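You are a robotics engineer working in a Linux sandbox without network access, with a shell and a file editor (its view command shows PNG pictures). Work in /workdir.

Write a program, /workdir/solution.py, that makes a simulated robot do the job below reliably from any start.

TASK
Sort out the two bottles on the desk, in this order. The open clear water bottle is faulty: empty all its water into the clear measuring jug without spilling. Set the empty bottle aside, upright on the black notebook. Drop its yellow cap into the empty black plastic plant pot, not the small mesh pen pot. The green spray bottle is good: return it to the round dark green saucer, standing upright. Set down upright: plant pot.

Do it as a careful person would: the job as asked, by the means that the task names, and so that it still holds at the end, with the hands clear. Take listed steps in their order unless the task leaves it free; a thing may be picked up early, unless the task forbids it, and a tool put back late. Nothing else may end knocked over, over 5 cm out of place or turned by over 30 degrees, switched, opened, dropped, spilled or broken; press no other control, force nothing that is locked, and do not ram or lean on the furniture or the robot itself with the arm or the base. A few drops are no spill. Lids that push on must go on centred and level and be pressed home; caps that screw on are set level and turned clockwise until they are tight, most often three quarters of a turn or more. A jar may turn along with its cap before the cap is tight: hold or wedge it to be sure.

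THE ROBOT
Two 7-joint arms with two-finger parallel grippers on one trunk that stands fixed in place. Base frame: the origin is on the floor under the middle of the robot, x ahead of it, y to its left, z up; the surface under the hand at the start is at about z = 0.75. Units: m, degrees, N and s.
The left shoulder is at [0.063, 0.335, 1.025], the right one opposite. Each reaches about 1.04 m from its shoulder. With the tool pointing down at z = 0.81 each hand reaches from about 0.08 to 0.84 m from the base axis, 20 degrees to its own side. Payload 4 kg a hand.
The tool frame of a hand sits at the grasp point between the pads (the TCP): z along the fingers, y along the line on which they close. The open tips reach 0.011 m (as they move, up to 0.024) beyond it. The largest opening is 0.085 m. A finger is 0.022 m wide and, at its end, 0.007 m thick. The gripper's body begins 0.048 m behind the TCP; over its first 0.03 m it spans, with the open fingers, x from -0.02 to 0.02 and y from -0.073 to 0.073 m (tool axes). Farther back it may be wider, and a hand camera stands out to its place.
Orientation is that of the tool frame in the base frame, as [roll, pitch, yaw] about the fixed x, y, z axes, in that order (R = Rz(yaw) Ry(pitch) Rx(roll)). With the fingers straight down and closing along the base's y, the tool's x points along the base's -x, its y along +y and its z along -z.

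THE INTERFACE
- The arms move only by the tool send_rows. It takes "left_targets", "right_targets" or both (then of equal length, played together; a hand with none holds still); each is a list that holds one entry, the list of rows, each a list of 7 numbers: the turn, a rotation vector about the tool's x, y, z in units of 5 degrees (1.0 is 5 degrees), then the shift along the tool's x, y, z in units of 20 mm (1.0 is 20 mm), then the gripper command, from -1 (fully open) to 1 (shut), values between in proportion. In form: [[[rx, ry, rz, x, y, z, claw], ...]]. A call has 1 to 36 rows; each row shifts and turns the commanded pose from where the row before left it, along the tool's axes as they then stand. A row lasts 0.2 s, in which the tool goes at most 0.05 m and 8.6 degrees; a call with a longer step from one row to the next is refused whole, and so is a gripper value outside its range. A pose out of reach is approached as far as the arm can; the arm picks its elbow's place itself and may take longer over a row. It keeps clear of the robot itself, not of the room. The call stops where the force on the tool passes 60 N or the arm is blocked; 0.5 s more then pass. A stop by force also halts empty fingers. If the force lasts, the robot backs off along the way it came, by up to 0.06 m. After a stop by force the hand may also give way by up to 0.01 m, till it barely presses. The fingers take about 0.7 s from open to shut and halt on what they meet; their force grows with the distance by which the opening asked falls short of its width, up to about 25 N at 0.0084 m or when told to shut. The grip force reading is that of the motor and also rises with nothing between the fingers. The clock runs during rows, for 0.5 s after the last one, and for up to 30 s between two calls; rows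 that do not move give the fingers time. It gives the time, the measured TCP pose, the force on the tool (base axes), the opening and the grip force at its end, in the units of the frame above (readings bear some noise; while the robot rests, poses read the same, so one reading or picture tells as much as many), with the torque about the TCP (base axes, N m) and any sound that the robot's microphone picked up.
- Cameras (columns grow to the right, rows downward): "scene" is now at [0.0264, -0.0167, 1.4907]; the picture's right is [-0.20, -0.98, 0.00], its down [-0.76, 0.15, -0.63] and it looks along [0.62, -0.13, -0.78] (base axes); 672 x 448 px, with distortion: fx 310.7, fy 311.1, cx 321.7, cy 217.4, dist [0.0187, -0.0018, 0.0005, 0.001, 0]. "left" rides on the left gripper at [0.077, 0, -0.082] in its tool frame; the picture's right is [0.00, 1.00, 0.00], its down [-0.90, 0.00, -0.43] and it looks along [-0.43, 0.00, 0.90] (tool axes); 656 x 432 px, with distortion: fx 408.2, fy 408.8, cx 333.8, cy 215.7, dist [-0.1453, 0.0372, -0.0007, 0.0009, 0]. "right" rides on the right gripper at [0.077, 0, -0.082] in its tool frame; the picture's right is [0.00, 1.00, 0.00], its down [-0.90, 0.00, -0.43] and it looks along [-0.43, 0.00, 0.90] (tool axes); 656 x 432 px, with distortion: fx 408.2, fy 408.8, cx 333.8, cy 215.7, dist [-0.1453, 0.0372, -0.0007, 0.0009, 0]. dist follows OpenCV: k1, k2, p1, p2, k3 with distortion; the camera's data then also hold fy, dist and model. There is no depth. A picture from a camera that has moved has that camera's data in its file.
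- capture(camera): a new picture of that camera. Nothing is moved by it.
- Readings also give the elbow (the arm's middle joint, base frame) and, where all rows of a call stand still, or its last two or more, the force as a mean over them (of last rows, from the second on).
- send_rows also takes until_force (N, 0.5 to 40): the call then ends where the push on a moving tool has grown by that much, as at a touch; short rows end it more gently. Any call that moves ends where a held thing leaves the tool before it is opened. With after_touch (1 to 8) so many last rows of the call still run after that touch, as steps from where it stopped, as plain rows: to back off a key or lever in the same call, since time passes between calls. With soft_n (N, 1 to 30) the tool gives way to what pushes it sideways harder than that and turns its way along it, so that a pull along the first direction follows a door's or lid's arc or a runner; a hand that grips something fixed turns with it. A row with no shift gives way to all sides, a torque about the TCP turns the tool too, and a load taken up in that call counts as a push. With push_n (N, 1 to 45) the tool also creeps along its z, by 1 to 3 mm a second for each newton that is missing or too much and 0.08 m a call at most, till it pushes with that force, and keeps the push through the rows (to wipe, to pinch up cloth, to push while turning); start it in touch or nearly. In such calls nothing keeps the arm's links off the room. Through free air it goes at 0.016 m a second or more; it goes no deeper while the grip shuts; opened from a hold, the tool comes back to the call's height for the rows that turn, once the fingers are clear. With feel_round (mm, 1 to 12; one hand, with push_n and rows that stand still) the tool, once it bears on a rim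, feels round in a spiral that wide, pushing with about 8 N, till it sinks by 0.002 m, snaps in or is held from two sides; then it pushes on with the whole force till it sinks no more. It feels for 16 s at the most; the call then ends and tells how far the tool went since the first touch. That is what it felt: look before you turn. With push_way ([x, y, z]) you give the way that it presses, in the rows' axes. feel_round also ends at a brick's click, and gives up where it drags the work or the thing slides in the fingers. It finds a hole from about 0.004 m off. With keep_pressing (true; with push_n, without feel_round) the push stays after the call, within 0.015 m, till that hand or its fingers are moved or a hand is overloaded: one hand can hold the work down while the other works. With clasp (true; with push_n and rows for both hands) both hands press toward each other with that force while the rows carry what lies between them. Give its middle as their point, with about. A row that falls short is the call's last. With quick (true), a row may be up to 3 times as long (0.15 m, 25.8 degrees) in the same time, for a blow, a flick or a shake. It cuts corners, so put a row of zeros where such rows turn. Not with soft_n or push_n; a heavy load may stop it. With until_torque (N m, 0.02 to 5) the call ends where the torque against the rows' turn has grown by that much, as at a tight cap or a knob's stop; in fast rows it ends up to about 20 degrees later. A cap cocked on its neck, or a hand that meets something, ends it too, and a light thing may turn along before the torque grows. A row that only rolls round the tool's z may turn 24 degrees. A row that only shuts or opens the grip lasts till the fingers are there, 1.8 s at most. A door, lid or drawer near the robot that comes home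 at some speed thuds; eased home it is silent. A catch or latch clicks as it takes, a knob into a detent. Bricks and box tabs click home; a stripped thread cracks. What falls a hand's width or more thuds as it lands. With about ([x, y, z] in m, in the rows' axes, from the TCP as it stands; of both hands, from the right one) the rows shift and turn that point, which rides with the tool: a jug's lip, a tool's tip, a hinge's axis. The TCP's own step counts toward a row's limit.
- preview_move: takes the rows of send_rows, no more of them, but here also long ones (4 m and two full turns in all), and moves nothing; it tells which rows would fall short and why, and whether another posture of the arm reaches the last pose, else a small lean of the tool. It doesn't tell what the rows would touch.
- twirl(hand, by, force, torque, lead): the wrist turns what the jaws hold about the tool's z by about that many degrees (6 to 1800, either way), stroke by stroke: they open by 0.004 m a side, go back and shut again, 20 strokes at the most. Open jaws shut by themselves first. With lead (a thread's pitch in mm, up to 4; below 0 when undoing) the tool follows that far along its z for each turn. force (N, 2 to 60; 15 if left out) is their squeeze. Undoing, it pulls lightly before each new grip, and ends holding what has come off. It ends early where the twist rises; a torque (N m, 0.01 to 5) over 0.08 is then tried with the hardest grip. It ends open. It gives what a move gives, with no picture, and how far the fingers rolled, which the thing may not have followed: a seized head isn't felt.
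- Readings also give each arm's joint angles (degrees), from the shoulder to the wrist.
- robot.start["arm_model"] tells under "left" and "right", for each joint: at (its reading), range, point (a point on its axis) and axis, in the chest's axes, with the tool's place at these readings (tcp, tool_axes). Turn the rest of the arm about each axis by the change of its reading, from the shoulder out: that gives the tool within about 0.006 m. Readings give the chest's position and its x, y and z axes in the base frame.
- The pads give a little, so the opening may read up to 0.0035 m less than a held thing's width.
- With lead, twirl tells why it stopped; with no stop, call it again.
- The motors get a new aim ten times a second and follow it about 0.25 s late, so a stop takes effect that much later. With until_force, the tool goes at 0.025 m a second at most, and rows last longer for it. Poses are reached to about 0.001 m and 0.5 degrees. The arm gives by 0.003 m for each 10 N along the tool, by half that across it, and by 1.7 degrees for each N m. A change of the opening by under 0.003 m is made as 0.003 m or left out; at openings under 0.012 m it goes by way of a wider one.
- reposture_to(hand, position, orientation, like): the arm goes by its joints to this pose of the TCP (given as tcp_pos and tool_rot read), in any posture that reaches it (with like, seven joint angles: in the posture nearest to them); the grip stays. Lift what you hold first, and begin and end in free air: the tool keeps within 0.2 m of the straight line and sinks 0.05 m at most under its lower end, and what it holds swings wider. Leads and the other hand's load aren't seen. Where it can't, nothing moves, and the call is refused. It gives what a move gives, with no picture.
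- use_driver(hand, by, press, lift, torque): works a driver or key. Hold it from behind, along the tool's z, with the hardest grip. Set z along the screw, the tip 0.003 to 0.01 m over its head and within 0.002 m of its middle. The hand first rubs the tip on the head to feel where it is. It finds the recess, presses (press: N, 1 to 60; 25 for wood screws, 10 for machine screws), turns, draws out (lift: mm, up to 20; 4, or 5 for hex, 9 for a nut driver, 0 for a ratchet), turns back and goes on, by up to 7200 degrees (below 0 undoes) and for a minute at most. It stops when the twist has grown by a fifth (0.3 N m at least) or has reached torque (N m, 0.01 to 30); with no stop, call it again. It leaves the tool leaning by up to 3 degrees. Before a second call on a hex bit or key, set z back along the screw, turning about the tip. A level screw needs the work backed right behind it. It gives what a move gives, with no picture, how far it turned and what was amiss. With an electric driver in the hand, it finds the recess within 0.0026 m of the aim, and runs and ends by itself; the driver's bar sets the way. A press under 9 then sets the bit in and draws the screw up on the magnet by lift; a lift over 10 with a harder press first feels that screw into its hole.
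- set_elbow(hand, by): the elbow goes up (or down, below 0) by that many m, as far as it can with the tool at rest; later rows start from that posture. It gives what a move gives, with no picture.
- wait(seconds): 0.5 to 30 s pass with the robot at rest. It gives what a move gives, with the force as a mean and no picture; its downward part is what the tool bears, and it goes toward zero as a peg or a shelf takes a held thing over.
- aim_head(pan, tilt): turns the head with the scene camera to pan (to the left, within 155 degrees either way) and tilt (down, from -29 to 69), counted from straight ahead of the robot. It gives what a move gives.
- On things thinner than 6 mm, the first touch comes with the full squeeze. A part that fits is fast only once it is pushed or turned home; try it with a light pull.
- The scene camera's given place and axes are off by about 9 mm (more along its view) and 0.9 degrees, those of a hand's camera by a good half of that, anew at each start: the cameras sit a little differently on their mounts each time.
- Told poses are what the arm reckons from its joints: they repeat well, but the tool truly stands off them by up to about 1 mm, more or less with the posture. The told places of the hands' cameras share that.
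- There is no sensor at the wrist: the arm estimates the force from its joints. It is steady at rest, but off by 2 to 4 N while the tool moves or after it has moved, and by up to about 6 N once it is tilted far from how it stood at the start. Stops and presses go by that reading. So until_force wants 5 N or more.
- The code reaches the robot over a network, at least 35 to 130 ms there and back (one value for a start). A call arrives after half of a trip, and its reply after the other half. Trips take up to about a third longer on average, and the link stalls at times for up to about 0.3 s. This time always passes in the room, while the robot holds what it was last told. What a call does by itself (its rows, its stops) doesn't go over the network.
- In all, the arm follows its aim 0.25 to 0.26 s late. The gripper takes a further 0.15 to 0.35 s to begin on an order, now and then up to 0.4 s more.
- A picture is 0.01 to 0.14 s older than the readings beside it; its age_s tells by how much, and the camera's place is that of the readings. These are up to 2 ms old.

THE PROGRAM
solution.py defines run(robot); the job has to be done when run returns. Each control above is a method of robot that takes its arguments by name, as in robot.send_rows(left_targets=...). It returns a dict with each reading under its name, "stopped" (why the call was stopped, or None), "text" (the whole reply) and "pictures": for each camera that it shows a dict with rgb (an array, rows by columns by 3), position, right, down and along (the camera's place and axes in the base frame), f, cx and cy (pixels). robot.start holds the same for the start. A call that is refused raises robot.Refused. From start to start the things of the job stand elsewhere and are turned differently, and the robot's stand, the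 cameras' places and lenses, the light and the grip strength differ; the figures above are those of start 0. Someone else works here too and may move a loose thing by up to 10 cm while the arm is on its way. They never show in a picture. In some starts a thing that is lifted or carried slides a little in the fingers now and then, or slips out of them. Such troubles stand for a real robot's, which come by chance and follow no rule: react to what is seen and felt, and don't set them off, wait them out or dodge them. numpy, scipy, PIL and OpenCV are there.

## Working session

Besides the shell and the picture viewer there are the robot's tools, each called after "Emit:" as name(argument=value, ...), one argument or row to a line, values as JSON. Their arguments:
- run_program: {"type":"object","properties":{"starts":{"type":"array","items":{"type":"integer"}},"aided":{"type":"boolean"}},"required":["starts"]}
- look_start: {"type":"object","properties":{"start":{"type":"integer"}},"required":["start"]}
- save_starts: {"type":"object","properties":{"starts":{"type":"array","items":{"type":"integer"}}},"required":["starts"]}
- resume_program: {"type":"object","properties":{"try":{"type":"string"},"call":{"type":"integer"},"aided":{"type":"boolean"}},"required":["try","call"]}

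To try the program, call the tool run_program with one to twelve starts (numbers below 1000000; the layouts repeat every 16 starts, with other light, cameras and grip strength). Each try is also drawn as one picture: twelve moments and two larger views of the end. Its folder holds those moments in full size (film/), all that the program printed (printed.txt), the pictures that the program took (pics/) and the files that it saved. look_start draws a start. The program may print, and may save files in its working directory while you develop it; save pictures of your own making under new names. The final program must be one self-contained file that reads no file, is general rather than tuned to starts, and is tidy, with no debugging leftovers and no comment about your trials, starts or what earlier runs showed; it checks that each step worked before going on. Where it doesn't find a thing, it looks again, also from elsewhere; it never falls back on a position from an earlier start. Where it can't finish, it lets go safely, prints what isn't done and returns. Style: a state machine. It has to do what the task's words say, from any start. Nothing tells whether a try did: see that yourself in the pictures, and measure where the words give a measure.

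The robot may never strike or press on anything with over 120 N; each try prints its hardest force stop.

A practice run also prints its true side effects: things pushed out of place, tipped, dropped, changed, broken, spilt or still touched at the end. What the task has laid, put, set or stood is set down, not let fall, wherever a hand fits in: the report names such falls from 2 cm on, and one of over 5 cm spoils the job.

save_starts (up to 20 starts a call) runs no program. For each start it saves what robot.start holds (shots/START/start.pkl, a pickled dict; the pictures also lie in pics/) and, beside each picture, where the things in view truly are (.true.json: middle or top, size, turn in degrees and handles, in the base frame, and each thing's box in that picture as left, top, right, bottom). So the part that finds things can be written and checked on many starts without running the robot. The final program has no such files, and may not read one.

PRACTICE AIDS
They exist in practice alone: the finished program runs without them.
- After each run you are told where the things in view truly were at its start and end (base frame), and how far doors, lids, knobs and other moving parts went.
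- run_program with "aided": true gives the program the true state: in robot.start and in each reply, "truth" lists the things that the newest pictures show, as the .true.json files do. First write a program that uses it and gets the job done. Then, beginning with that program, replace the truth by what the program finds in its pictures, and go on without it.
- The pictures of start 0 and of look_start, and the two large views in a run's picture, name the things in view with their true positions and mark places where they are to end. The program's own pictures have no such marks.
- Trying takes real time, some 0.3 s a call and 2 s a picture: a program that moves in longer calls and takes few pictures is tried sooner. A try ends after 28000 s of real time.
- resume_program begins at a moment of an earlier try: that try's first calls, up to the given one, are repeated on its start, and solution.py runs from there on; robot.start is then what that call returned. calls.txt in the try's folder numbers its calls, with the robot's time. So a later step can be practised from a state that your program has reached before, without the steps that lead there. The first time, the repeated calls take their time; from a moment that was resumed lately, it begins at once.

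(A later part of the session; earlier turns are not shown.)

Emit:
run_program(
  starts=[1,2,3,4,8,13],
  aided=true,
)

```text
start 1: the program ran to its end; ended at 153 s after 79 calls; force stops 0; side effects: none; picture: runs/006_start1/film.png
truly, at the start (base frame, m): water bottle middle [0.554, -0.264, 0.856], turned -17.0 degrees; water jug middle [0.5, 0.084, 0.822], turned 83.0 degrees; song notebook middle [0.777, 0.307, 0.756], turned 26.0 degrees; lid middle [0.62, 0.47, 0.756], turned -90.0 degrees; plastic plant pot middle [0.553, 0.314, 0.81], turned -148.0 degrees; plant mister middle [0.808, -0.217, 0.862], turned -157.0 degrees; plant saucer middle [0.522, -0.545, 0.76], turned -101.0 degrees
truly, at the end (base frame, m): water bottle middle [0.778, 0.307, 0.869], turned -12.0 degrees; water jug middle [0.5, 0.084, 0.822], turned 83.0 degrees; song notebook middle [0.777, 0.307, 0.756], turned 26.0 degrees; lid middle [0.553, 0.315, 0.76], turned -130.0 degrees; plastic plant pot middle [0.553, 0.314, 0.81], turned -148.0 degrees; plant mister middle [0.531, -0.55, 0.867], turned 169.0 degrees; plant saucer middle [0.522, -0.545, 0.76], turned -101.0 degrees; plant mister trigger middle [0.561, -0.555, 0.935], turned to -0.0 degrees (shut 0.0, open 20.0)
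truly, parts that move: plant mister trigger turns from 0 (shut) to 20 (open) degrees: -0 at the start, -0 to -0 on the way, -0 at the end; g four piano key turns from 0 (shut) to 2 (open) degrees: -0 at the start, -0 to -0 on the way, -0 at the end; f four piano key turns from 0 (shut) to 2 (open) degrees: -0 at the start, -0 to -0 on the way, -0 at the end; a four piano key turns from 0 (shut) to 2 (open) degrees: -0 at the start, -0 to -0 on the way, -0 at the end; e four piano key turns from 0 (shut) to 2 (open) degrees: -0 at the start, -0 to -0 on the way, -0 at the end; f three piano key turns from 0 (shut) to 2 (open) degrees: -0 at the start, -0 to -0 on the way, -0 at the end; g three piano key turns from 0 (shut) to 2 (open) degrees: -0 at the start, -0 to -0 on the way, -0 at the end; e three piano key turns from 0 (shut) to 2 (open) degrees: -0 at the start, -0 to -0 on the way, -0 at the end

start 2: the program ran to its end; ended at 95 s after 50 calls; force stops 0; side effects: none; picture: runs/006_start2/film.png
truly, at the start (base frame, m): water bottle middle [0.532, -0.213, 0.856], turned -56.0 degrees; water jug middle [0.512, 0.091, 0.822], turned -119.0 degrees; song notebook middle [0.758, 0.217, 0.756], turned -103.0 degrees; lid middle [0.62, 0.42, 0.756], turned -90.0 degrees; plastic plant pot middle [0.496, 0.329, 0.81], turned -128.0 degrees; plant mister middle [0.727, -0.414, 0.862], turned -141.0 degrees; plant saucer middle [0.522, -0.594, 0.76], turned -111.0 degrees
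truly, at the end (base frame, m): water bottle middle [0.758, 0.219, 0.869], turned -89.0 degrees; water jug middle [0.512, 0.091, 0.822], turned -119.0 degrees; song notebook middle [0.758, 0.217, 0.756], turned -103.0 degrees; lid middle [0.62, 0.42, 0.756], turned -88.0 degrees; plastic plant pot middle [0.496, 0.329, 0.81], turned -128.0 degrees; plant mister middle [0.727, -0.414, 0.862], turned -141.0 degrees; plant saucer middle [0.522, -0.594, 0.76], turned -111.0 degrees; computer mouse middle [0.8, 0.45, 0.769], turned -82.0 degrees; down arrow key middle [0.878, 0.638, 0.763], slid to -0.0 (shut 0.0, open 0.002); right arrow key middle [0.89, 0.623, 0.763], slid to -0.0 (shut 0.0, open 0.002); left arrow key middle [0.866, 0.652, 0.763], slid to -0.0 (shut 0.0, open 0.002); home key middle [0.854, 0.667, 0.763], slid to -0.0 (shut 0.0, open 0.002); menu key middle [0.842, 0.682, 0.763], slid to -0.0 (shut 0.0, open 0.002); slash key middle [0.869, 0.679, 0.763], slid to -0.0 (shut 0.0, open 0.002); full stop key middle [0.857, 0.694, 0.763], slid to -0.0 (shut 0.0, open 0.002); space key middle [0.798, 0.735, 0.763], slid to -0.0 (shut 0.0, open 0.002)
truly, parts that move: plant mister trigger turns from 0 (shut) to 20 (open) degrees: -0 at the start, -0 to -0 on the way, -0 at the end; a three piano key turns from 0 (shut) to 2 (open) degrees: -0 at the start, -0 to -0 on the way, -0 at the end; g three piano key turns from 0 (shut) to 2 (open) degrees: -0 at the start, -0 to -0 on the way, -0 at the end; b three piano key turns from 0 (shut) to 2 (open) degrees: -0 at the start, -0 to -0 on the way, -0 at the end; f three piano key turns from 0 (shut) to 2 (open) degrees: -0 at the start, -0 to -0 on the way, -0 at the end; c four piano key turns from 0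 (shut) to 2 (open) degrees: -0 at the start, -0 to -0 on the way, -0 at the end; e three piano key turns from 0 (shut) to 2 (open) degrees: -0 at the start, -0 to -0 on the way, -0 at the end; d four piano key turns from 0 (shut) to 2 (open) degrees: -0 at the start, -0 to -0 on the way, -0 at the end

start 3: the program ran to its end; ended at 142 s after 74 calls; force stops 0; side effects: mister tipped; picture: runs/006_start3/film.png
truly, at the start (base frame, m): water bottle middle [0.659, -0.204, 0.856], turned -64.0 degrees; water jug middle [0.595, -0.038, 0.822], turned -5.0 degrees; song notebook middle [0.824, 0.277, 0.756], turned 68.0 degrees; lid middle [0.67, 0.42, 0.756], turned -90.0 degrees; plastic plant pot middle [0.544, 0.293, 0.81], turned 16.0 degrees; plant mister middle [0.764, -0.29, 0.862], turned 57.0 degrees; plant saucer middle [0.562, -0.444, 0.76], turned -179.0 degrees
truly, at the end (base frame, m): water bottle middle [0.824, 0.278, 0.869], turned -36.0 degrees; water jug middle [0.595, -0.038, 0.822], turned -5.0 degrees; song notebook middle [0.824, 0.277, 0.756], turned 68.0 degrees; lid middle [0.545, 0.293, 0.76], turned -144.0 degrees; plastic plant pot middle [0.544, 0.293, 0.81], turned 16.0 degrees; plant mister middle [0.564, -0.234, 0.781], turned 49.0 degrees; plant saucer middle [0.562, -0.444, 0.76], turned -179.0 degrees; plant mister trigger middle [0.493, -0.212, 0.787], turned to -0.0 degrees (shut 0.0, open 20.0); yellow memory stick middle [0.904, -0.2, 0.754], turned -90.0 degrees; harmonica middle [0.8, -0.1, 0.76], turned -75.0 degrees; tambourine middle [0.855, -0.591, 0.774], turned -90.0 degrees; blue memory stick middle [0.904, -0.16, 0.754], turned -90.0 degrees; b six piano key middle [1.067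, -0.314, 0.837], turned to -0.0 degrees (shut 0.0, open 2.0); a six piano key middle [1.068, -0.289, 0.837], turned to -0.0 degrees (shut 0.0, open 2.0); c seven piano key middle [1.076, -0.336, 0.837], turned to -0.0 degrees (shut 0.0, open 2.0); g six piano key middle [1.07, -0.264, 0.837], turned to -0.0 degrees (shut 0.0, open 2.0)
truly, parts that move: plant mister trigger turns from 0 (shut) to 20 (open) degrees: -0 at the start, -0 to -0 on the way, -0 at the end; b three piano key turns from 0 (shut) to 2 (open) degrees: -0 at the start, -0 to -0 on the way, -0 at the end; c four piano key turns from 0 (shut) to 2 (open) degrees: -0 at the start, -0 to -0 on the way, -0 at the end; a three piano key turns from 0 (shut) to 2 (open) degrees: -0 at the start, -0 to -0 on the way, -0 at the end; d four piano key turns from 0 (shut) to 2 (open) degrees: -0 at the start, -0 to -0 on the way, -0 at the end; e four piano key turns from 0 (shut) to 2 (open) degrees: -0 at the start, -0 to -0 on the way, -0 at the end; g three piano key turns from 0 (shut) to 2 (open) degrees: -0 at the start, -0 to -0 on the way, -0 at the end; f four piano key turns from 0 (shut) to 2 (open) degrees: -0 at the start, -0 to -0 on the way, -0 at the end

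start 4: the program ran to its end; ended at 153 s after 78 calls; force stops 0; side effects: none; picture: runs/006_start4/film.png
truly, at the start (base frame, m): water bottle middle [0.457, -0.07, 0.856], turned -90.0 degrees; water jug middle [0.573, 0.068, 0.822], turned -2.0 degrees; song notebook middle [0.784, 0.233, 0.756], turned 168.0 degrees; lid middle [0.62, 0.42, 0.756], turned -90.0 degrees; plastic plant pot middle [0.513, 0.241, 0.81], turned 20.0 degrees; plant mister middle [0.765, -0.254, 0.862], turned -176.0 degrees; plant saucer middle [0.507, -0.336, 0.76], turned -4.0 degrees
truly, at the end (base frame, m): water bottle middle [0.784, 0.233, 0.869], turned -85.0 degrees; water jug middle [0.573, 0.068, 0.822], turned -2.0 degrees; song notebook middle [0.784, 0.233, 0.756], turned 168.0 degrees; lid middle [0.513, 0.241, 0.76], turned -135.0 degrees; plastic plant pot middle [0.513, 0.241, 0.81], turned 20.0 degrees; plant mister middle [0.518, -0.333, 0.867], turned -170.0 degrees; plant saucer middle [0.507, -0.336, 0.76], turned -4.0 degrees; plant mister trigger middle [0.549, -0.328, 0.935], turned to -0.0 degrees (shut 0.0, open 20.0)
truly, parts that move: b two piano key turns from 0 (shut) to 2 (open) degrees: -0 at the start, -0 to -0 on the way, -0 at the end; a two piano key turns from 0 (shut) to 2 (open) degrees: -0 at the start, -0 to -0 on the way, -0 at the end; c three piano key turns from 0 (shut) to 2 (open) degrees: -0 at the start, -0 to -0 on the way, -0 at the end; d three piano key turns from 0 (shut) to 2 (open) degrees: -0 at the start, -0 to -0 on the way, -0 at the end; d four piano key turns from 0 (shut) to 2 (open) degrees: -0 at the start, -0 to -0 on the way, -0 at the end; e four piano key turns from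 0 (shut) to 2 (open) degrees: -0 at the start, -0 to -0 on the way, -0 at the end; f four piano key turns from 0 (shut) to 2 (open) degrees: -0 at the start, -0 to -0 on the way, -0 at the end; c four piano key turns from 0 (shut) to 2 (open) degrees: -0 at the start, -0 to -0 on the way, -0 at the end

start 8: the program ran to its end; ended at 166 s after 81 calls; force stops 0; side effects: none; picture: runs/006_start8/film.png
truly, at the start (base frame, m): water bottle middle [0.557, -0.32, 0.856], turned 31.0 degrees; water jug middle [0.527, 0.016, 0.822], turned 174.0 degrees; song notebook middle [0.779, 0.199, 0.756], turned -90.0 degrees; lid middle [0.62, 0.42, 0.756], turned -90.0 degrees; plastic plant pot middle [0.566, 0.257, 0.81], turned 82.0 degrees; plant mister middle [0.866, -0.347, 0.862], turned 80.0 degrees; plant saucer middle [0.51, -0.603, 0.76], turned 101.0 degrees
truly, at the end (base frame, m): water bottle middle [0.779, 0.199, 0.869], turned 45.0 degrees; water jug middle [0.527, 0.016, 0.822], turned 174.0 degrees; song notebook middle [0.779, 0.199, 0.756], turned -90.0 degrees; lid middle [0.566, 0.256, 0.76], turned -130.0 degrees; plastic plant pot middle [0.566, 0.257, 0.81], turned 82.0 degrees; plant mister middle [0.501, -0.608, 0.867], turned 30.0 degrees; plant saucer middle [0.51, -0.603, 0.76], turned 101.0 degrees; plant mister trigger middle [0.474, -0.623, 0.935], turned to -0.0 degrees (shut 0.0, open 20.0)
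truly, parts that move: plant mister trigger turns from 0 (shut) to 20 (open) degrees: -0 at the start, -0 to -0 on the way, -0 at the end; g four piano key turns from 0 (shut) to 2 (open) degrees: -0 at the start, -0 to -0 on the way, -0 at the end; a four piano key turns from 0 (shut) to 2 (open) degrees: -0 at the start, -0 to -0 on the way, -0 at the end; f four piano key turns from 0 (shut) to 2 (open) degrees: -0 at the start, -0 to -0 on the way, -0 at the end; b four piano key turns from 0 (shut) to 2 (open) degrees: -0 at the start, -0 to -0 on the way, -0 at the end; e four piano key turns from 0 (shut) to 2 (open) degrees: -0 at the start, -0 to -0 on the way, -0 at the end; d four piano key turns from 0 (shut) to 2 (open) degrees: -0 at the start, -0 to -0 on the way, -0 at the end; a three piano key turns from 0 (shut) to 2 (open) degrees: -0 at the start, -0 to -0 on the way, -0 at the end

start 13: the program ran to its end; ended at 144 s after 77 calls; force stops 0; side effects: none; picture: runs/006_start13/film.png
truly, at the start (base frame, m): water bottle middle [0.426, -0.038, 0.856], turned -119.0 degrees; water jug middle [0.536, 0.122, 0.822], turned -62.0 degrees; song notebook middle [0.734, 0.329, 0.756], turned -5.0 degrees; lid middle [0.57, 0.47, 0.756], turned -90.0 degrees; plastic plant pot middle [0.442, 0.421, 0.81], turned 171.0 degrees; plant mister middle [0.724, -0.336, 0.862], turned -22.0 degrees; plant saucer middle [0.525, -0.237, 0.76], turned -110.0 degrees
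truly, at the end (base frame, m): water bottle middle [0.734, 0.328, 0.869], turned -100.0 degrees; water jug middle [0.536, 0.122, 0.822], turned -62.0 degrees; song notebook middle [0.734, 0.329, 0.756], turned -5.0 degrees; lid middle [0.448, 0.423, 0.76], turned -151.0 degrees; plastic plant pot middle [0.442, 0.421, 0.81], turned 171.0 degrees; plant mister middle [0.518, -0.231, 0.867], turned -30.0 degrees; plant saucer middle [0.525, -0.237, 0.76], turned -110.0 degrees; plant mister trigger middle [0.491, -0.215, 0.935], turned to -0.0 degrees (shut 0.0, open 20.0)
truly, parts that move: plant mister trigger turns from 0 (shut) to 20 (open) degrees: -0 at the start, -0 to -0 on the way, -0 at the end; f three piano key turns from 0 (shut) to 2 (open) degrees: -0 at the start, -0 to -0 on the way, -0 at the end; e three piano key turns from 0 (shut) to 2 (open) degrees: -0 at the start, -0 to -0 on the way, -0 at the end; d three piano key turns from 0 (shut) to 2 (open) degrees: -0 at the start, -0 to -0 on the way, -0 at the end; g three piano key turns from 0 (shut) to 2 (open) degrees: -0 at the start, -0 to -0 on the way, -0 at the end; c three piano key turns from 0 (shut) to 2 (open) degrees: -0 at the start, -0 to -0 on the way, -0 at the end; a three piano key turns from 0 (shut) to 2 (open) degrees: -0 at the start, -0 to -0 on the way, -0 at the end; b two piano key turns from 0 (shut) to 2 (open) degrees: -0 at the start, -0 to -0 on the way, -0 at the end
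```

```bash
cd /workdir; for d in runs/00[6-9]* runs/01[01]*; do echo $d; grep -E "CHANGE|SETBACK|REFUSED|heard|left the|real|touch" $d/log.txt | sed 's/stopped in row.*got//' | cut -c1-200; done
```

```text
runs/006_start1
  CHANGE water bottle [0.555, -0.264, 0.857] -> [0.602, 0.126, 1.032] tilt 0 yaw -26.0 inhand [ 1. -0.  1.]
  CHANGE water bottle [0.602, 0.126, 1.032] -> [0.605, 0.129, 0.975] tilt 100 yaw -67.0 inhand [ 1. -0.  0.]
  CHANGE water bottle [0.605, 0.129, 0.975] -> [0.777, 0.308, 1.033] tilt 0 yaw -12.0 inhand [ 1. -1.  0.]
touch  [ 0.0003  0.0002 -0.0009] 0.4 -0.3
  CHANGE water bottle [0.777, 0.308, 1.033] -> [0.778, 0.307, 0.869] tilt 0 yaw -12.0 
  CHANGE lid [0.62, 0.47, 0.756] -> [0.552, 0.314, 0.956] tilt 0 yaw -130.0 inhand [ 0. -0. -1.]
# 55 send_rows left 1 t 112.8 [0.5532, 0.3148, 0.8751] [ -36   69  -90   90 -111  -90  -14] gap 0.0449 0.0 F [-0.9, 0.7, 0.0]  {'heard': 'thud'}
  CHANGE lid [0.552, 0.314, 0.956] -> [0.553, 0.315, 0.76] tilt 0 yaw -130.0 
  CHANGE plant mister [0.808, -0.217, 0.862] -> [0.531, -0.547, 0.931] tilt 0 yaw 170.0 inhand [9. 1. 3.]
touch  [ 0.0004 -0.0012 -0.0006] -3.8 -2.9
  CHANGE plant mister [0.531, -0.548, 0.931] -> [0.531, -0.55, 0.867] tilt 0 yaw 169.0 
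real 516
runs/006_start13
  CHANGE water bottle [0.426, -0.038, 0.857] -> [0.411, 0.168, 1.03] tilt 0 yaw -144.0 inhand [-1.  0.  1.]
  CHANGE water bottle [0.411, 0.168, 1.03] -> [0.406, 0.167, 0.957] tilt 100 yaw -97.0 inhand [-1. -0.  1.]
  CHANGE water bottle [0.406, 0.167, 0.957] -> [0.734, 0.329, 1.03] tilt 0 yaw -100.0 inhand [-1. -0.  1.]
touch  [ 0.0002 -0.0005  0.0014] 0.0 0.3
  CHANGE water bottle [0.734, 0.329, 1.03] -> [0.734, 0.328, 0.869] tilt 0 yaw -100.0 
  CHANGE lid [0.57, 0.47, 0.756] -> [0.441, 0.42, 0.954] tilt 12 yaw -149.0 inhand [ 1. -1.  0.]
# 50 send_rows left 1 t 97.0 [0.4416, 0.4202, 0.8746] [117 -57  93 113  60  75 115] gap 0.0449 0.1 F [-0.1, -2.9, 0.4]  {'heard': 'thud'}
  CHANGE lid [0.441, 0.42, 0.954] -> [0.448, 0.423, 0.76] tilt 0 yaw -151.0 
  CHANGE plant mister [0.724, -0.336, 0.862] -> [0.515, -0.232, 0.934] tilt 1 yaw -30.0 inhand [ 9.  0. -4.]
touch  [ 0.0007 -0.0001 -0.0011] -5.7 -5.2
  CHANGE plant mister [0.515, -0.232, 0.934] -> [0.518, -0.231, 0.867] tilt 0 yaw -30.0 
real 499
runs/006_start2
  CHANGE water bottle [0.533, -0.213, 0.857] -> [0.552, -0.011, 1.031] tilt 0 yaw 8.0 inhand [-0.  1.  0.]
  CHANGE water bottle [0.552, -0.011, 1.031] -> [0.551, -0.016, 0.962] tilt 100 yaw 17.0 inhand [-1. -0. -1.]
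  CHANGE water bottle [0.551, -0.016, 0.962] -> [0.757, 0.22, 1.033] tilt 1 yaw -89.0 inhand [-2. -0. -2.]
touch  [0.0008 0.0005 0.0014] 0.2 0.7
  CHANGE water bottle [0.757, 0.219, 1.033] -> [0.758, 0.219, 0.869] tilt 0 yaw -89.0 
# 47 send_rows left 10 t 94.3 [0.62, 0.4202, 0.8523] [-39  65 -71  74  60  80  51] gap 0.0 19.7 F [0.9, 0.4, 0.0] stopped in row 4 (left hand): the held thing left the tool; the commanded pose is now 
SETBACK the left hand was stopped: stopped in row 4 (left hand): the held thing left the tool; the commanded pose is now the measured one
real 401
runs/006_start3
  CHANGE water bottle [0.659, -0.204, 0.857] -> [0.519, -0.141, 1.032] tilt 0 yaw -84.0 inhand [1. 0. 0.]
  CHANGE water bottle [0.519, -0.141, 1.032] -> [0.517, -0.145, 0.957] tilt 100 yaw -18.0 inhand [1. 0. 1.]
  CHANGE water bottle [0.517, -0.145, 0.957] -> [0.824, 0.276, 1.031] tilt 0 yaw -37.0 inhand [ 0.  1. -0.]
touch  [-0.0002 -0.0005  0.    ] 0.7 1.4
  CHANGE water bottle [0.824, 0.276, 1.031] -> [0.824, 0.278, 0.869] tilt 0 yaw -36.0 
  CHANGE lid [0.67, 0.42, 0.756] -> [0.545, 0.293, 0.957] tilt 1 yaw -144.0 inhand [ 1. -0. -2.]
# 59 send_rows left 1 t 124.3 [0.5442, 0.293, 0.8742] [ -34   60  -78   92 -121  -78   88] gap 0.0456 0.1 F [0.9, -0.1, 1.3]  {'heard': 'thud'}
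  CHANGE lid [0.545, 0.293, 0.957] -> [0.545, 0.293, 0.76] tilt 0 yaw -144.0 
# 71 send_rows right 11 t 141.3 [0.6831, -0.349, 1.0336] [ -8  35  21  75 125 -72  97] gap 0.0 20.0 F [1.5, 1.3, 1.0] stopped in row 5 (right hand): the held thing left the tool; the commanded pose is
SETBACK the right hand was stopped: stopped in row 5 (right hand): the held thing left the tool; the commanded pose is now the measured one
  CHANGE plant mister [0.764, -0.29, 0.862] -> [0.586, -0.23, 0.807] tilt 98 yaw 43.0 inhand [ 51. 149. 122.]
  CHANGE plant mister [0.586, -0.23, 0.807] -> [0.579, -0.222, 0.801] tilt 93 yaw 45.0 inhand [ 53. 159. 128.]
  CHANGE plant mister [0.579, -0.222, 0.801] -> [0.572, -0.227, 0.792] tilt 91 yaw 49.0 inhand [ 65. 162. 130.]
real 467
runs/006_start4
  CHANGE water bottle [0.457, -0.071, 0.857] -> [0.526, -0.048, 1.032] tilt 0 yaw -115.0 inhand [0. 0. 0.]
  CHANGE water bottle [0.526, -0.048, 1.032] -> [0.525, -0.053, 0.956] tilt 100 yaw 120.0 inhand [ 0. -0.  0.]
  CHANGE water bottle [0.525, -0.053, 0.956] -> [0.786, 0.233, 1.033] tilt 0 yaw -85.0 inhand [1. 0. 1.]
touch  [-0.0005  0.0004  0.    ] -0.8 -0.2
  CHANGE water bottle [0.786, 0.233, 1.033] -> [0.784, 0.233, 0.869] tilt 0 yaw -85.0 
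  CHANGE lid [0.62, 0.42, 0.756] -> [0.513, 0.241, 0.957] tilt 0 yaw -130.0 inhand [-0.  0. -1.]
  CHANGE lid [0.513, 0.241, 0.957] -> [0.513, 0.241, 0.76] tilt 0 yaw -135.0 
  CHANGE plant mister [0.765, -0.254, 0.862] -> [0.516, -0.334, 0.932] tilt 0 yaw -170.0 inhand [10.  0.  4.]
touch  [ 0.0005 -0.0001  0.0001] -4.4 -1.6
  CHANGE plant mister [0.517, -0.334, 0.932] -> [0.518, -0.333, 0.867] tilt 0 yaw -170.0 
real 475
runs/006_start8
  CHANGE water bottle [0.557, -0.321, 0.857] -> [0.647, 0.075, 1.031] tilt 1 yaw 30.0 inhand [-0.  0.  1.]
  CHANGE water bottle [0.647, 0.075, 1.032] -> [0.651, 0.076, 0.956] tilt 101 yaw -149.0 inhand [1. 1. 0.]
  CHANGE water bottle [0.651, 0.076, 0.956] -> [0.781, 0.198, 1.031] tilt 0 yaw 45.0 inhand [ 1. -0.  1.]
touch  [-0.0001  0.0003 -0.0001] -2.8 -1.4
  CHANGE water bottle [0.781, 0.198, 1.031] -> [0.779, 0.199, 0.869] tilt 0 yaw 45.0 
  CHANGE lid [0.62, 0.42, 0.756] -> [0.565, 0.257, 0.957] tilt 1 yaw -130.0 inhand [-0. -1.  0.]
# 56 send_rows left 1 t 121.3 [0.5661, 0.2561, 0.875] [ -28   70  -89   86 -110  -90  -18] gap 0.045 0.1 F [-0.4, 0.6, 1.8]  {'heard': 'thud'}
  CHANGE lid [0.565, 0.257, 0.957] -> [0.566, 0.256, 0.76] tilt 0 yaw -130.0 
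  CHANGE plant mister [0.866, -0.347, 0.862] -> [0.498, -0.606, 0.933] tilt 0 yaw 30.0 inhand [ 8.  1. -9.]
touch  [ 0.0002 -0.0001 -0.0019] -3.2 -0.6
  CHANGE plant mister [0.498, -0.606, 0.933] -> [0.501, -0.608, 0.867] tilt 0 yaw 30.0 
real 543
runs/01[01]*grep: runs/01[01]*/log.txt: No such file or directory
```

```bash
cd /workdir && ls && wc -l src/* tools/* && cat src/00_head.py src/10_geom.py src/20_plan.py
```

```text
pics
runs
shots
solution.py
src
start0
tools
view
   42 src/00_head.py
   63 src/10_geom.py
  202 src/20_plan.py
   86 src/30_rig.py
  364 src/50_job.py
   63 src/dev_log.py
   13 src/dev_truth.py
   18 tools/cam.py
   23 tools/data.py
   37 tools/fake.py
   42 tools/feas.py
   14 tools/feas2.py
   22 tools/feas3.py
   23 tools/feas4.py
   55 tools/feas5.py
   47 tools/kin.py
   15 tools/tr.py
   95 tools/xlib.py
 1224 total
"""Sorts out the two bottles on the desk.

The left hand empties the water bottle into the jug, stands it on the notebook
and drops its cap into the plant pot; the right hand stands the spray bottle on
the saucer. Things are found by fitting their shapes to the pictures, and every
move is tried on a model of the arm first. Job is the state machine on top.

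Lengths are in metres and angles in degrees; joint vectors are in radians.
"""
from dataclasses import dataclass, replace

import cv2
import numpy as np
from scipy import ndimage, optimize
from scipy.spatial.transform import Rotation

DESK = 0.75
CLUTTER_TOP = DESK + 0.05       # the flat things lying about
CARRY_LEVEL = DESK + 0.115      # clear of the mug and the piano
UP = np.array([0.0, 0.0, 1.0])

BOTTLE_RADIUS, BOTTLE_HEIGHT, BOTTLE_RING = 0.032, 0.213, 0.198
JUG_RADIUS, JUG_HEIGHT = 0.059, 0.145
POT_RADIUS, POT_HEIGHT = 0.065, 0.12
CAP_RADIUS, CAP_HEIGHT = 0.016, 0.013
NOTEBOOK_HALF, NOTEBOOK_HEIGHT = (0.075, 0.105), 0.013
SPRAYER_HEIGHT, SPRAYER_HEAD_WIDTH = 0.225, 0.024
SAUCER_RADIUS, SAUCER_HEIGHT, SAUCER_FLOOR = 0.097, 0.019, 0.005


class Setback(Exception):
    """A step did not work out; the state machine decides what follows."""


@dataclass
class Thing:
    """Where a thing stands: the foot of its axis, and its turn about it."""
    foot: np.ndarray
    yaw: float = 0.0
    score: float = 1.0


# ---------------------------------------------------------------- geometry

def heading(yaw):
    """The level unit vector at that bearing."""
    yaw = np.radians(yaw)
    return np.stack([np.cos(yaw), np.sin(yaw), np.zeros_like(yaw)], axis=-1)


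def bearing(vector):
    return float(np.degrees(np.arctan2(vector[1], vector[0])))


def apart(a, b):
    """The level distance between two points."""
    return float(np.hypot(a[0] - b[0], a[1] - b[1]))


def angle_between(a, b):
    cosine = a @ b / (np.linalg.norm(a) * np.linalg.norm(b))
    return float(np.degrees(np.arccos(np.clip(cosine, -1, 1))))


def turn(axis, angle):
    return Rotation.from_rotvec(np.asarray(axis) * np.radians(angle)).as_matrix()


def tool_axes(yaw, dip, flipped=False):
    """Fingers along a bearing, dipping below the level, with level jaws.

    The hand's camera is underneath, or on top if flipped.
    """
    z = np.cos(np.radians(dip)) * heading(yaw) - np.sin(np.radians(dip)) * UP
    y = heading(yaw + (-90 if flipped else 90))
    return np.column_stack([np.cross(y, z), y, z])


def between(start, end, step, turn_step):
    """Evenly spaced poses after start up to end; both may be stacks of poses."""
    (p0, r0), (p1, r1) = start, end
    twist = Rotation.from_matrix(np.swapaxes(r0, -1, -2) @ r1).as_rotvec()
    count = max(np.linalg.norm(p1 - p0, axis=-1).max() / step,
                np.degrees(np.linalg.norm(twist, axis=-1).max()) / turn_step)
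    count = max(1, int(np.ceil(count)))
    return [(p0 + (p1 - p0) * share, r0 @ Rotation.from_rotvec(twist * share).as_matrix())
            for share in np.arange(1, count + 1) / count]


def raised(pose, height):
    return pose[0] + height * UP, pose[1]


def backed(pose, distance):
    """The pose drawn back along the fingers."""
    return pose[0] - distance * pose[1][:, 2], pose[1]


def placed(balls, position, axes):
    """Balls (x, y, z, radius) of a frame, in the base frame; takes stacks of poses."""
    centres = position[..., None, :] + balls[:, :3] @ np.swapaxes(axes, -1, -2)
    radii = np.broadcast_to(balls[:, 3:], centres.shape[:-1] + (1,))
    return np.concatenate([centres, radii], axis=-1)


# ---------------------------------------------------------------- planning

CAMERA_PLACE = np.array([0.077, 0.0, -0.082])
CAMERA_LEAN = 25.5
FULL_GAP = 0.085


def hand_balls(gap):
    """The gripper with its camera as balls in the tool frame."""
    balls = [(0.081, 0, -0.097, 0.021), (0.063, 0, -0.153, 0.02), (-0.043, 0, -0.1, 0.023)]
    balls += [(0, 0, -depth, 0.042) for depth in (0.12, 0.16, 0.2, 0.24)]
    for side in (-1, 1):
        balls += [(0, side * (gap / 2 + 0.004), 0.004, 0.011),
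                  (0, side * (gap / 2 + 0.012), -0.028, 0.02),
                  (0, side * (0.04 + gap / 6), -0.07, 0.021),
                  (0, side * 0.018, -0.072, 0.024),
                  (0.063, side * 0.03, -0.153, 0.02)]
    return np.array(balls, float)


class ArmModel:
    """An arm's kinematics, for many postures at once."""

    COMFORT = np.radians([15, 12, 15, 5, 15, 10, 15])   # wanted slack to each joint's ends

    def __init__(self, model, chest):
        self.zero = np.radians(model["at"])
        self.low, self.high = np.radians(model["range"]).T
        self.low[3] = np.radians(8)     # a straight elbow is singular
        self.axes = np.array(model["axis"], float)
        self.axes /= np.linalg.norm(self.axes, axis=1, keepdims=True)
        self.skew = np.cross(np.eye(3), self.axes[:, None])
        points = np.vstack([model["point"], model["tcp"]]) + chest
        self.base, self.links = points[0], np.diff(points, axis=0)
        self.tool = Rotation.from_matrix(np.transpose(model["tool_axes"])).as_matrix()

    def forward(self, q):
        """The tool's position and axes, and each joint's point and axis."""
        angle = (q - self.zero)[..., None, None]
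        turns = np.eye(3) + np.sin(angle) * self.skew + (1 - np.cos(angle)) * (self.skew @ self.skew)
        points, axes = np.empty(q.shape + (3,)), np.empty(q.shape + (3,))
        at, frame = self.base, np.eye(3)
        for joint in range(7):
            frame = frame @ turns[:, joint]
            points[:, joint], axes[:, joint] = at, frame @ self.axes[joint]
            at = at + frame @ self.links[joint]
        return at, frame @ self.tool, points, axes

    def follow(self, q, position, axes, rounds=2, damping=0.01):
        """Goes to a pose by the least joint motion, as the arm does; also tells the miss."""
        for _ in range(rounds):
            at, frame, points, joint_axes = self.forward(q)
            twist = Rotation.from_matrix(axes @ np.swapaxes(frame, 1, 2)).as_rotvec()
            error = np.hstack([position - at, twist])
            columns = np.concatenate([np.cross(joint_axes, at[:, None] - points), joint_axes], axis=2)
            normal = np.swapaxes(columns, 1, 2) @ columns + damping ** 2 * np.eye(6)
            change = (columns @ np.linalg.solve(normal, error[..., None]))[..., 0]
            change /= np.maximum(1, np.abs(change).max(axis=1, keepdims=True) / 0.5)
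            q = np.clip(q + change, self.low, self.high)
        return q, np.linalg.norm(error, axis=1)

    def postures(self, poses, near, seeds):
        """Assorted postures that reach the poses, each with the number of its pose."""
        which = np.repeat(np.arange(len(poses)), seeds)
        q = np.random.default_rng(0).uniform(0.85 * self.low, 0.85 * self.high, (len(which), 7))
        q[::3] = near + 0.4 * (q[::3] - near)
        q[::seeds] = near
        position, axes = (np.array(part)[which] for part in zip(*poses))
        q, miss = self.follow(q, position, axes, rounds=30, damping=0.03)
        return q[miss < 0.001], which[miss < 0.001]

    def slack(self, q):
        """How far the tightest joint is from its end, 1 being comfortable."""
        return (np.minimum(q - self.low, self.high - q) / self.COMFORT).min(axis=1)

    @staticmethod
    def link_balls(points):
        """Upper arm, forearm and wrist as balls."""
        shoulder, elbow, wrist = points[:, 1:2], points[:, 3:4], points[:, 5:6]
        share = np.linspace(0.25, 1, 4)[:, None]
        centres = np.concatenate([shoulder + share * (elbow - shoulder), elbow + share * (wrist - elbow)], axis=1)
        return np.concatenate([centres, np.full(centres.shape[:2] + (1,), 0.055)], axis=2)


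@dataclass
class Space:
    """What a moving arm has to keep clear of, and the shape of its hand."""
    columns: np.ndarray         # upright cylinders: x, y, radius, top
    others: np.ndarray          # balls of the robot's other arm
    hand: np.ndarray            # balls in the tool frame
    load: np.ndarray            # balls of the held thing in the tool frame
    floor: float = CLUTTER_TOP
    wanted: float = 0.025       # the clearance that counts as comfortable

    BOUNDS = np.array([[-0.3, -0.9], [1.0, 0.9]])
    TRUNK = np.array([[0.0, 0.0, 0.08, 1.6]])

    @staticmethod
    def _from_columns(balls, columns):
        offset = balls[:, :, None, :2] - columns[:, :2]
        across = np.hypot(offset[..., 0], offset[..., 1]) - columns[:, 2]
        above = balls[:, :, None, 2] - columns[:, 3]
        distance = np.where((across > 0) & (above > 0), np.hypot(across, above), np.maximum(across, above))
        return (distance - balls[:, :, None, 3]).min(axis=(1, 2), initial=1.0)

    def room(self, position, axes, points):
        """The least clearance of each posture, 1 being comfortable."""
        hand, links = placed(self.hand, position, axes), ArmModel.link_balls(points)
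        near = np.concatenate([hand, placed(self.load, position, axes)], axis=1)
        close = np.minimum(self._from_columns(near, self.columns),
                           (hand[..., 2] - hand[..., 3]).min(axis=1) - self.floor + self.wanted / 2)
        coarse = np.concatenate([links, near[:, ::3]], axis=1)
        gaps = np.linalg.norm(coarse[:, :, None, :3] - self.others[:, :3], axis=3)
        wide = np.min([(gaps - coarse[:, :, None, 3] - self.others[:, 3]).min(axis=(1, 2)) - 0.02,
                       self._from_columns(links, self.columns),
                       self._from_columns(coarse, self.TRUNK),
                       links[..., 2].min(axis=1) - 0.055 - CLUTTER_TOP,
                       (coarse[..., :2] - self.BOUNDS[0]).min(axis=(1, 2)),
                       (self.BOUNDS[1] - coarse[..., :2]).min(axis=(1, 2))], axis=0)
        return np.minimum(close / self.wanted, wide / 0.06)

    def lift_needed(self, pose, margin):
        """How far the pose has to rise to pass above everything, floor included."""
        balls = placed(np.vstack([self.hand, self.load]), *pose)
        reach = balls[:, 3:] + margin
        across = np.linalg.norm(balls[:, None, :2] - self.columns[:, :2], axis=2) - self.columns[:, 2]
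        rise = self.columns[:, 3] + np.sqrt(np.maximum(reach ** 2 - np.maximum(across, 0) ** 2, 0))
        over = np.where(across < reach, rise, -np.inf).max(axis=1, initial=-np.inf)
        return float((np.maximum(over, self.floor + balls[:, 3]) - balls[:, 2]).max())


@dataclass
class Way:
    """One way to do a stage: the poses to pass, and how unwelcome it is."""
    poses: list
    cost: float = 0.0
    label: object = None

    def same(self, other):
        return self.label == other.label


class Search:
    """Beam search through stages of ways, played on the arm's model."""

    WIDTH = 48

    def __init__(self, arm, q):
        self.arm = arm
        self.q = q[None]
        self.ease = np.ones(1)      # the least slack or clearance met so far
        self.cost = np.zeros(1)
        self.story = [[]]           # (way, posture at its end) for each stage

    def swing(self, ways, space, seeds=40):
        """A stage in which the joints go straight to any posture at a way's only pose."""
        start = self.q[0]
        q, which = self.arm.postures([way.poses[0] for way in ways], start, seeds)
        ease = self.arm.slack(q)
        if len(q):
            for share in np.linspace(0, 1, 13)[1:]:
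                ease = np.minimum(ease, space.room(*self.arm.forward(start + share * (q - start))[:3]))
        travel = np.abs(q - start).max(axis=1, initial=0)
        return self._keep(ways, np.zeros(len(q), int), which, q, ease, 0.06 * travel, 12 * self.WIDTH)

    def glide(self, ways, space, onward=None):
        """A stage of straight tool moves; onward(last way, way) says which may follow which."""
        pairs = [(parent, number) for parent, story in enumerate(self.story) for number, way in enumerate(ways)
                 if onward is None or onward(story[-1][0], way)]
        parents, which = np.array(pairs, int).reshape(-1, 2).T
        q, ease, travel = self.q[parents], np.ones(len(pairs)), np.zeros(len(pairs))
        pose = self.arm.forward(q)[:2]
        for key in zip(*(way.poses for way in ways)) if pairs else ():
            end = tuple(np.array(part)[which] for part in zip(*key))
            for position, axes in between(pose, end, 0.04, 10):
                moved, _ = self.arm.follow(q, position, axes)
                at, frame, points, _ = self.arm.forward(moved)
                jump = np.abs(moved - q).max(axis=1)
                astray = np.linalg.norm(at - position, axis=1) + 0.1 * np.abs(frame - axes).max(axis=(1, 2))
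                ease = np.min([ease, self.arm.slack(moved), space.room(at, frame, points),
                               2 - astray / 0.002, 3 - jump / 0.25], axis=0)
                q, travel = moved, travel + jump
            pose = end
        return self._keep(ways, parents, which, q, ease, 0.02 * travel, self.WIDTH)

    def _keep(self, ways, parents, which, q, ease, cost, width):
        ease = np.minimum(ease, self.ease[parents])
        cost = cost + self.cost[parents] + np.array([way.cost for way in ways])[which]
        order = np.argsort(cost - ease)
        order = order[ease[order] > 0.05]
        _, first = np.unique(np.c_[which[order], np.round(q[order] / 0.35)], axis=0, return_index=True)
        order = order[np.sort(first)[:width]]
        if not len(order):
            raise Setback("there is no clear way for the arm")
        self.story = [self.story[parents[i]] + [(ways[which[i]], q[i])] for i in order]
        self.q, self.ease, self.cost = q[order], ease[order], cost[order]
        return self

    def best(self):
        return self.story[0]
```

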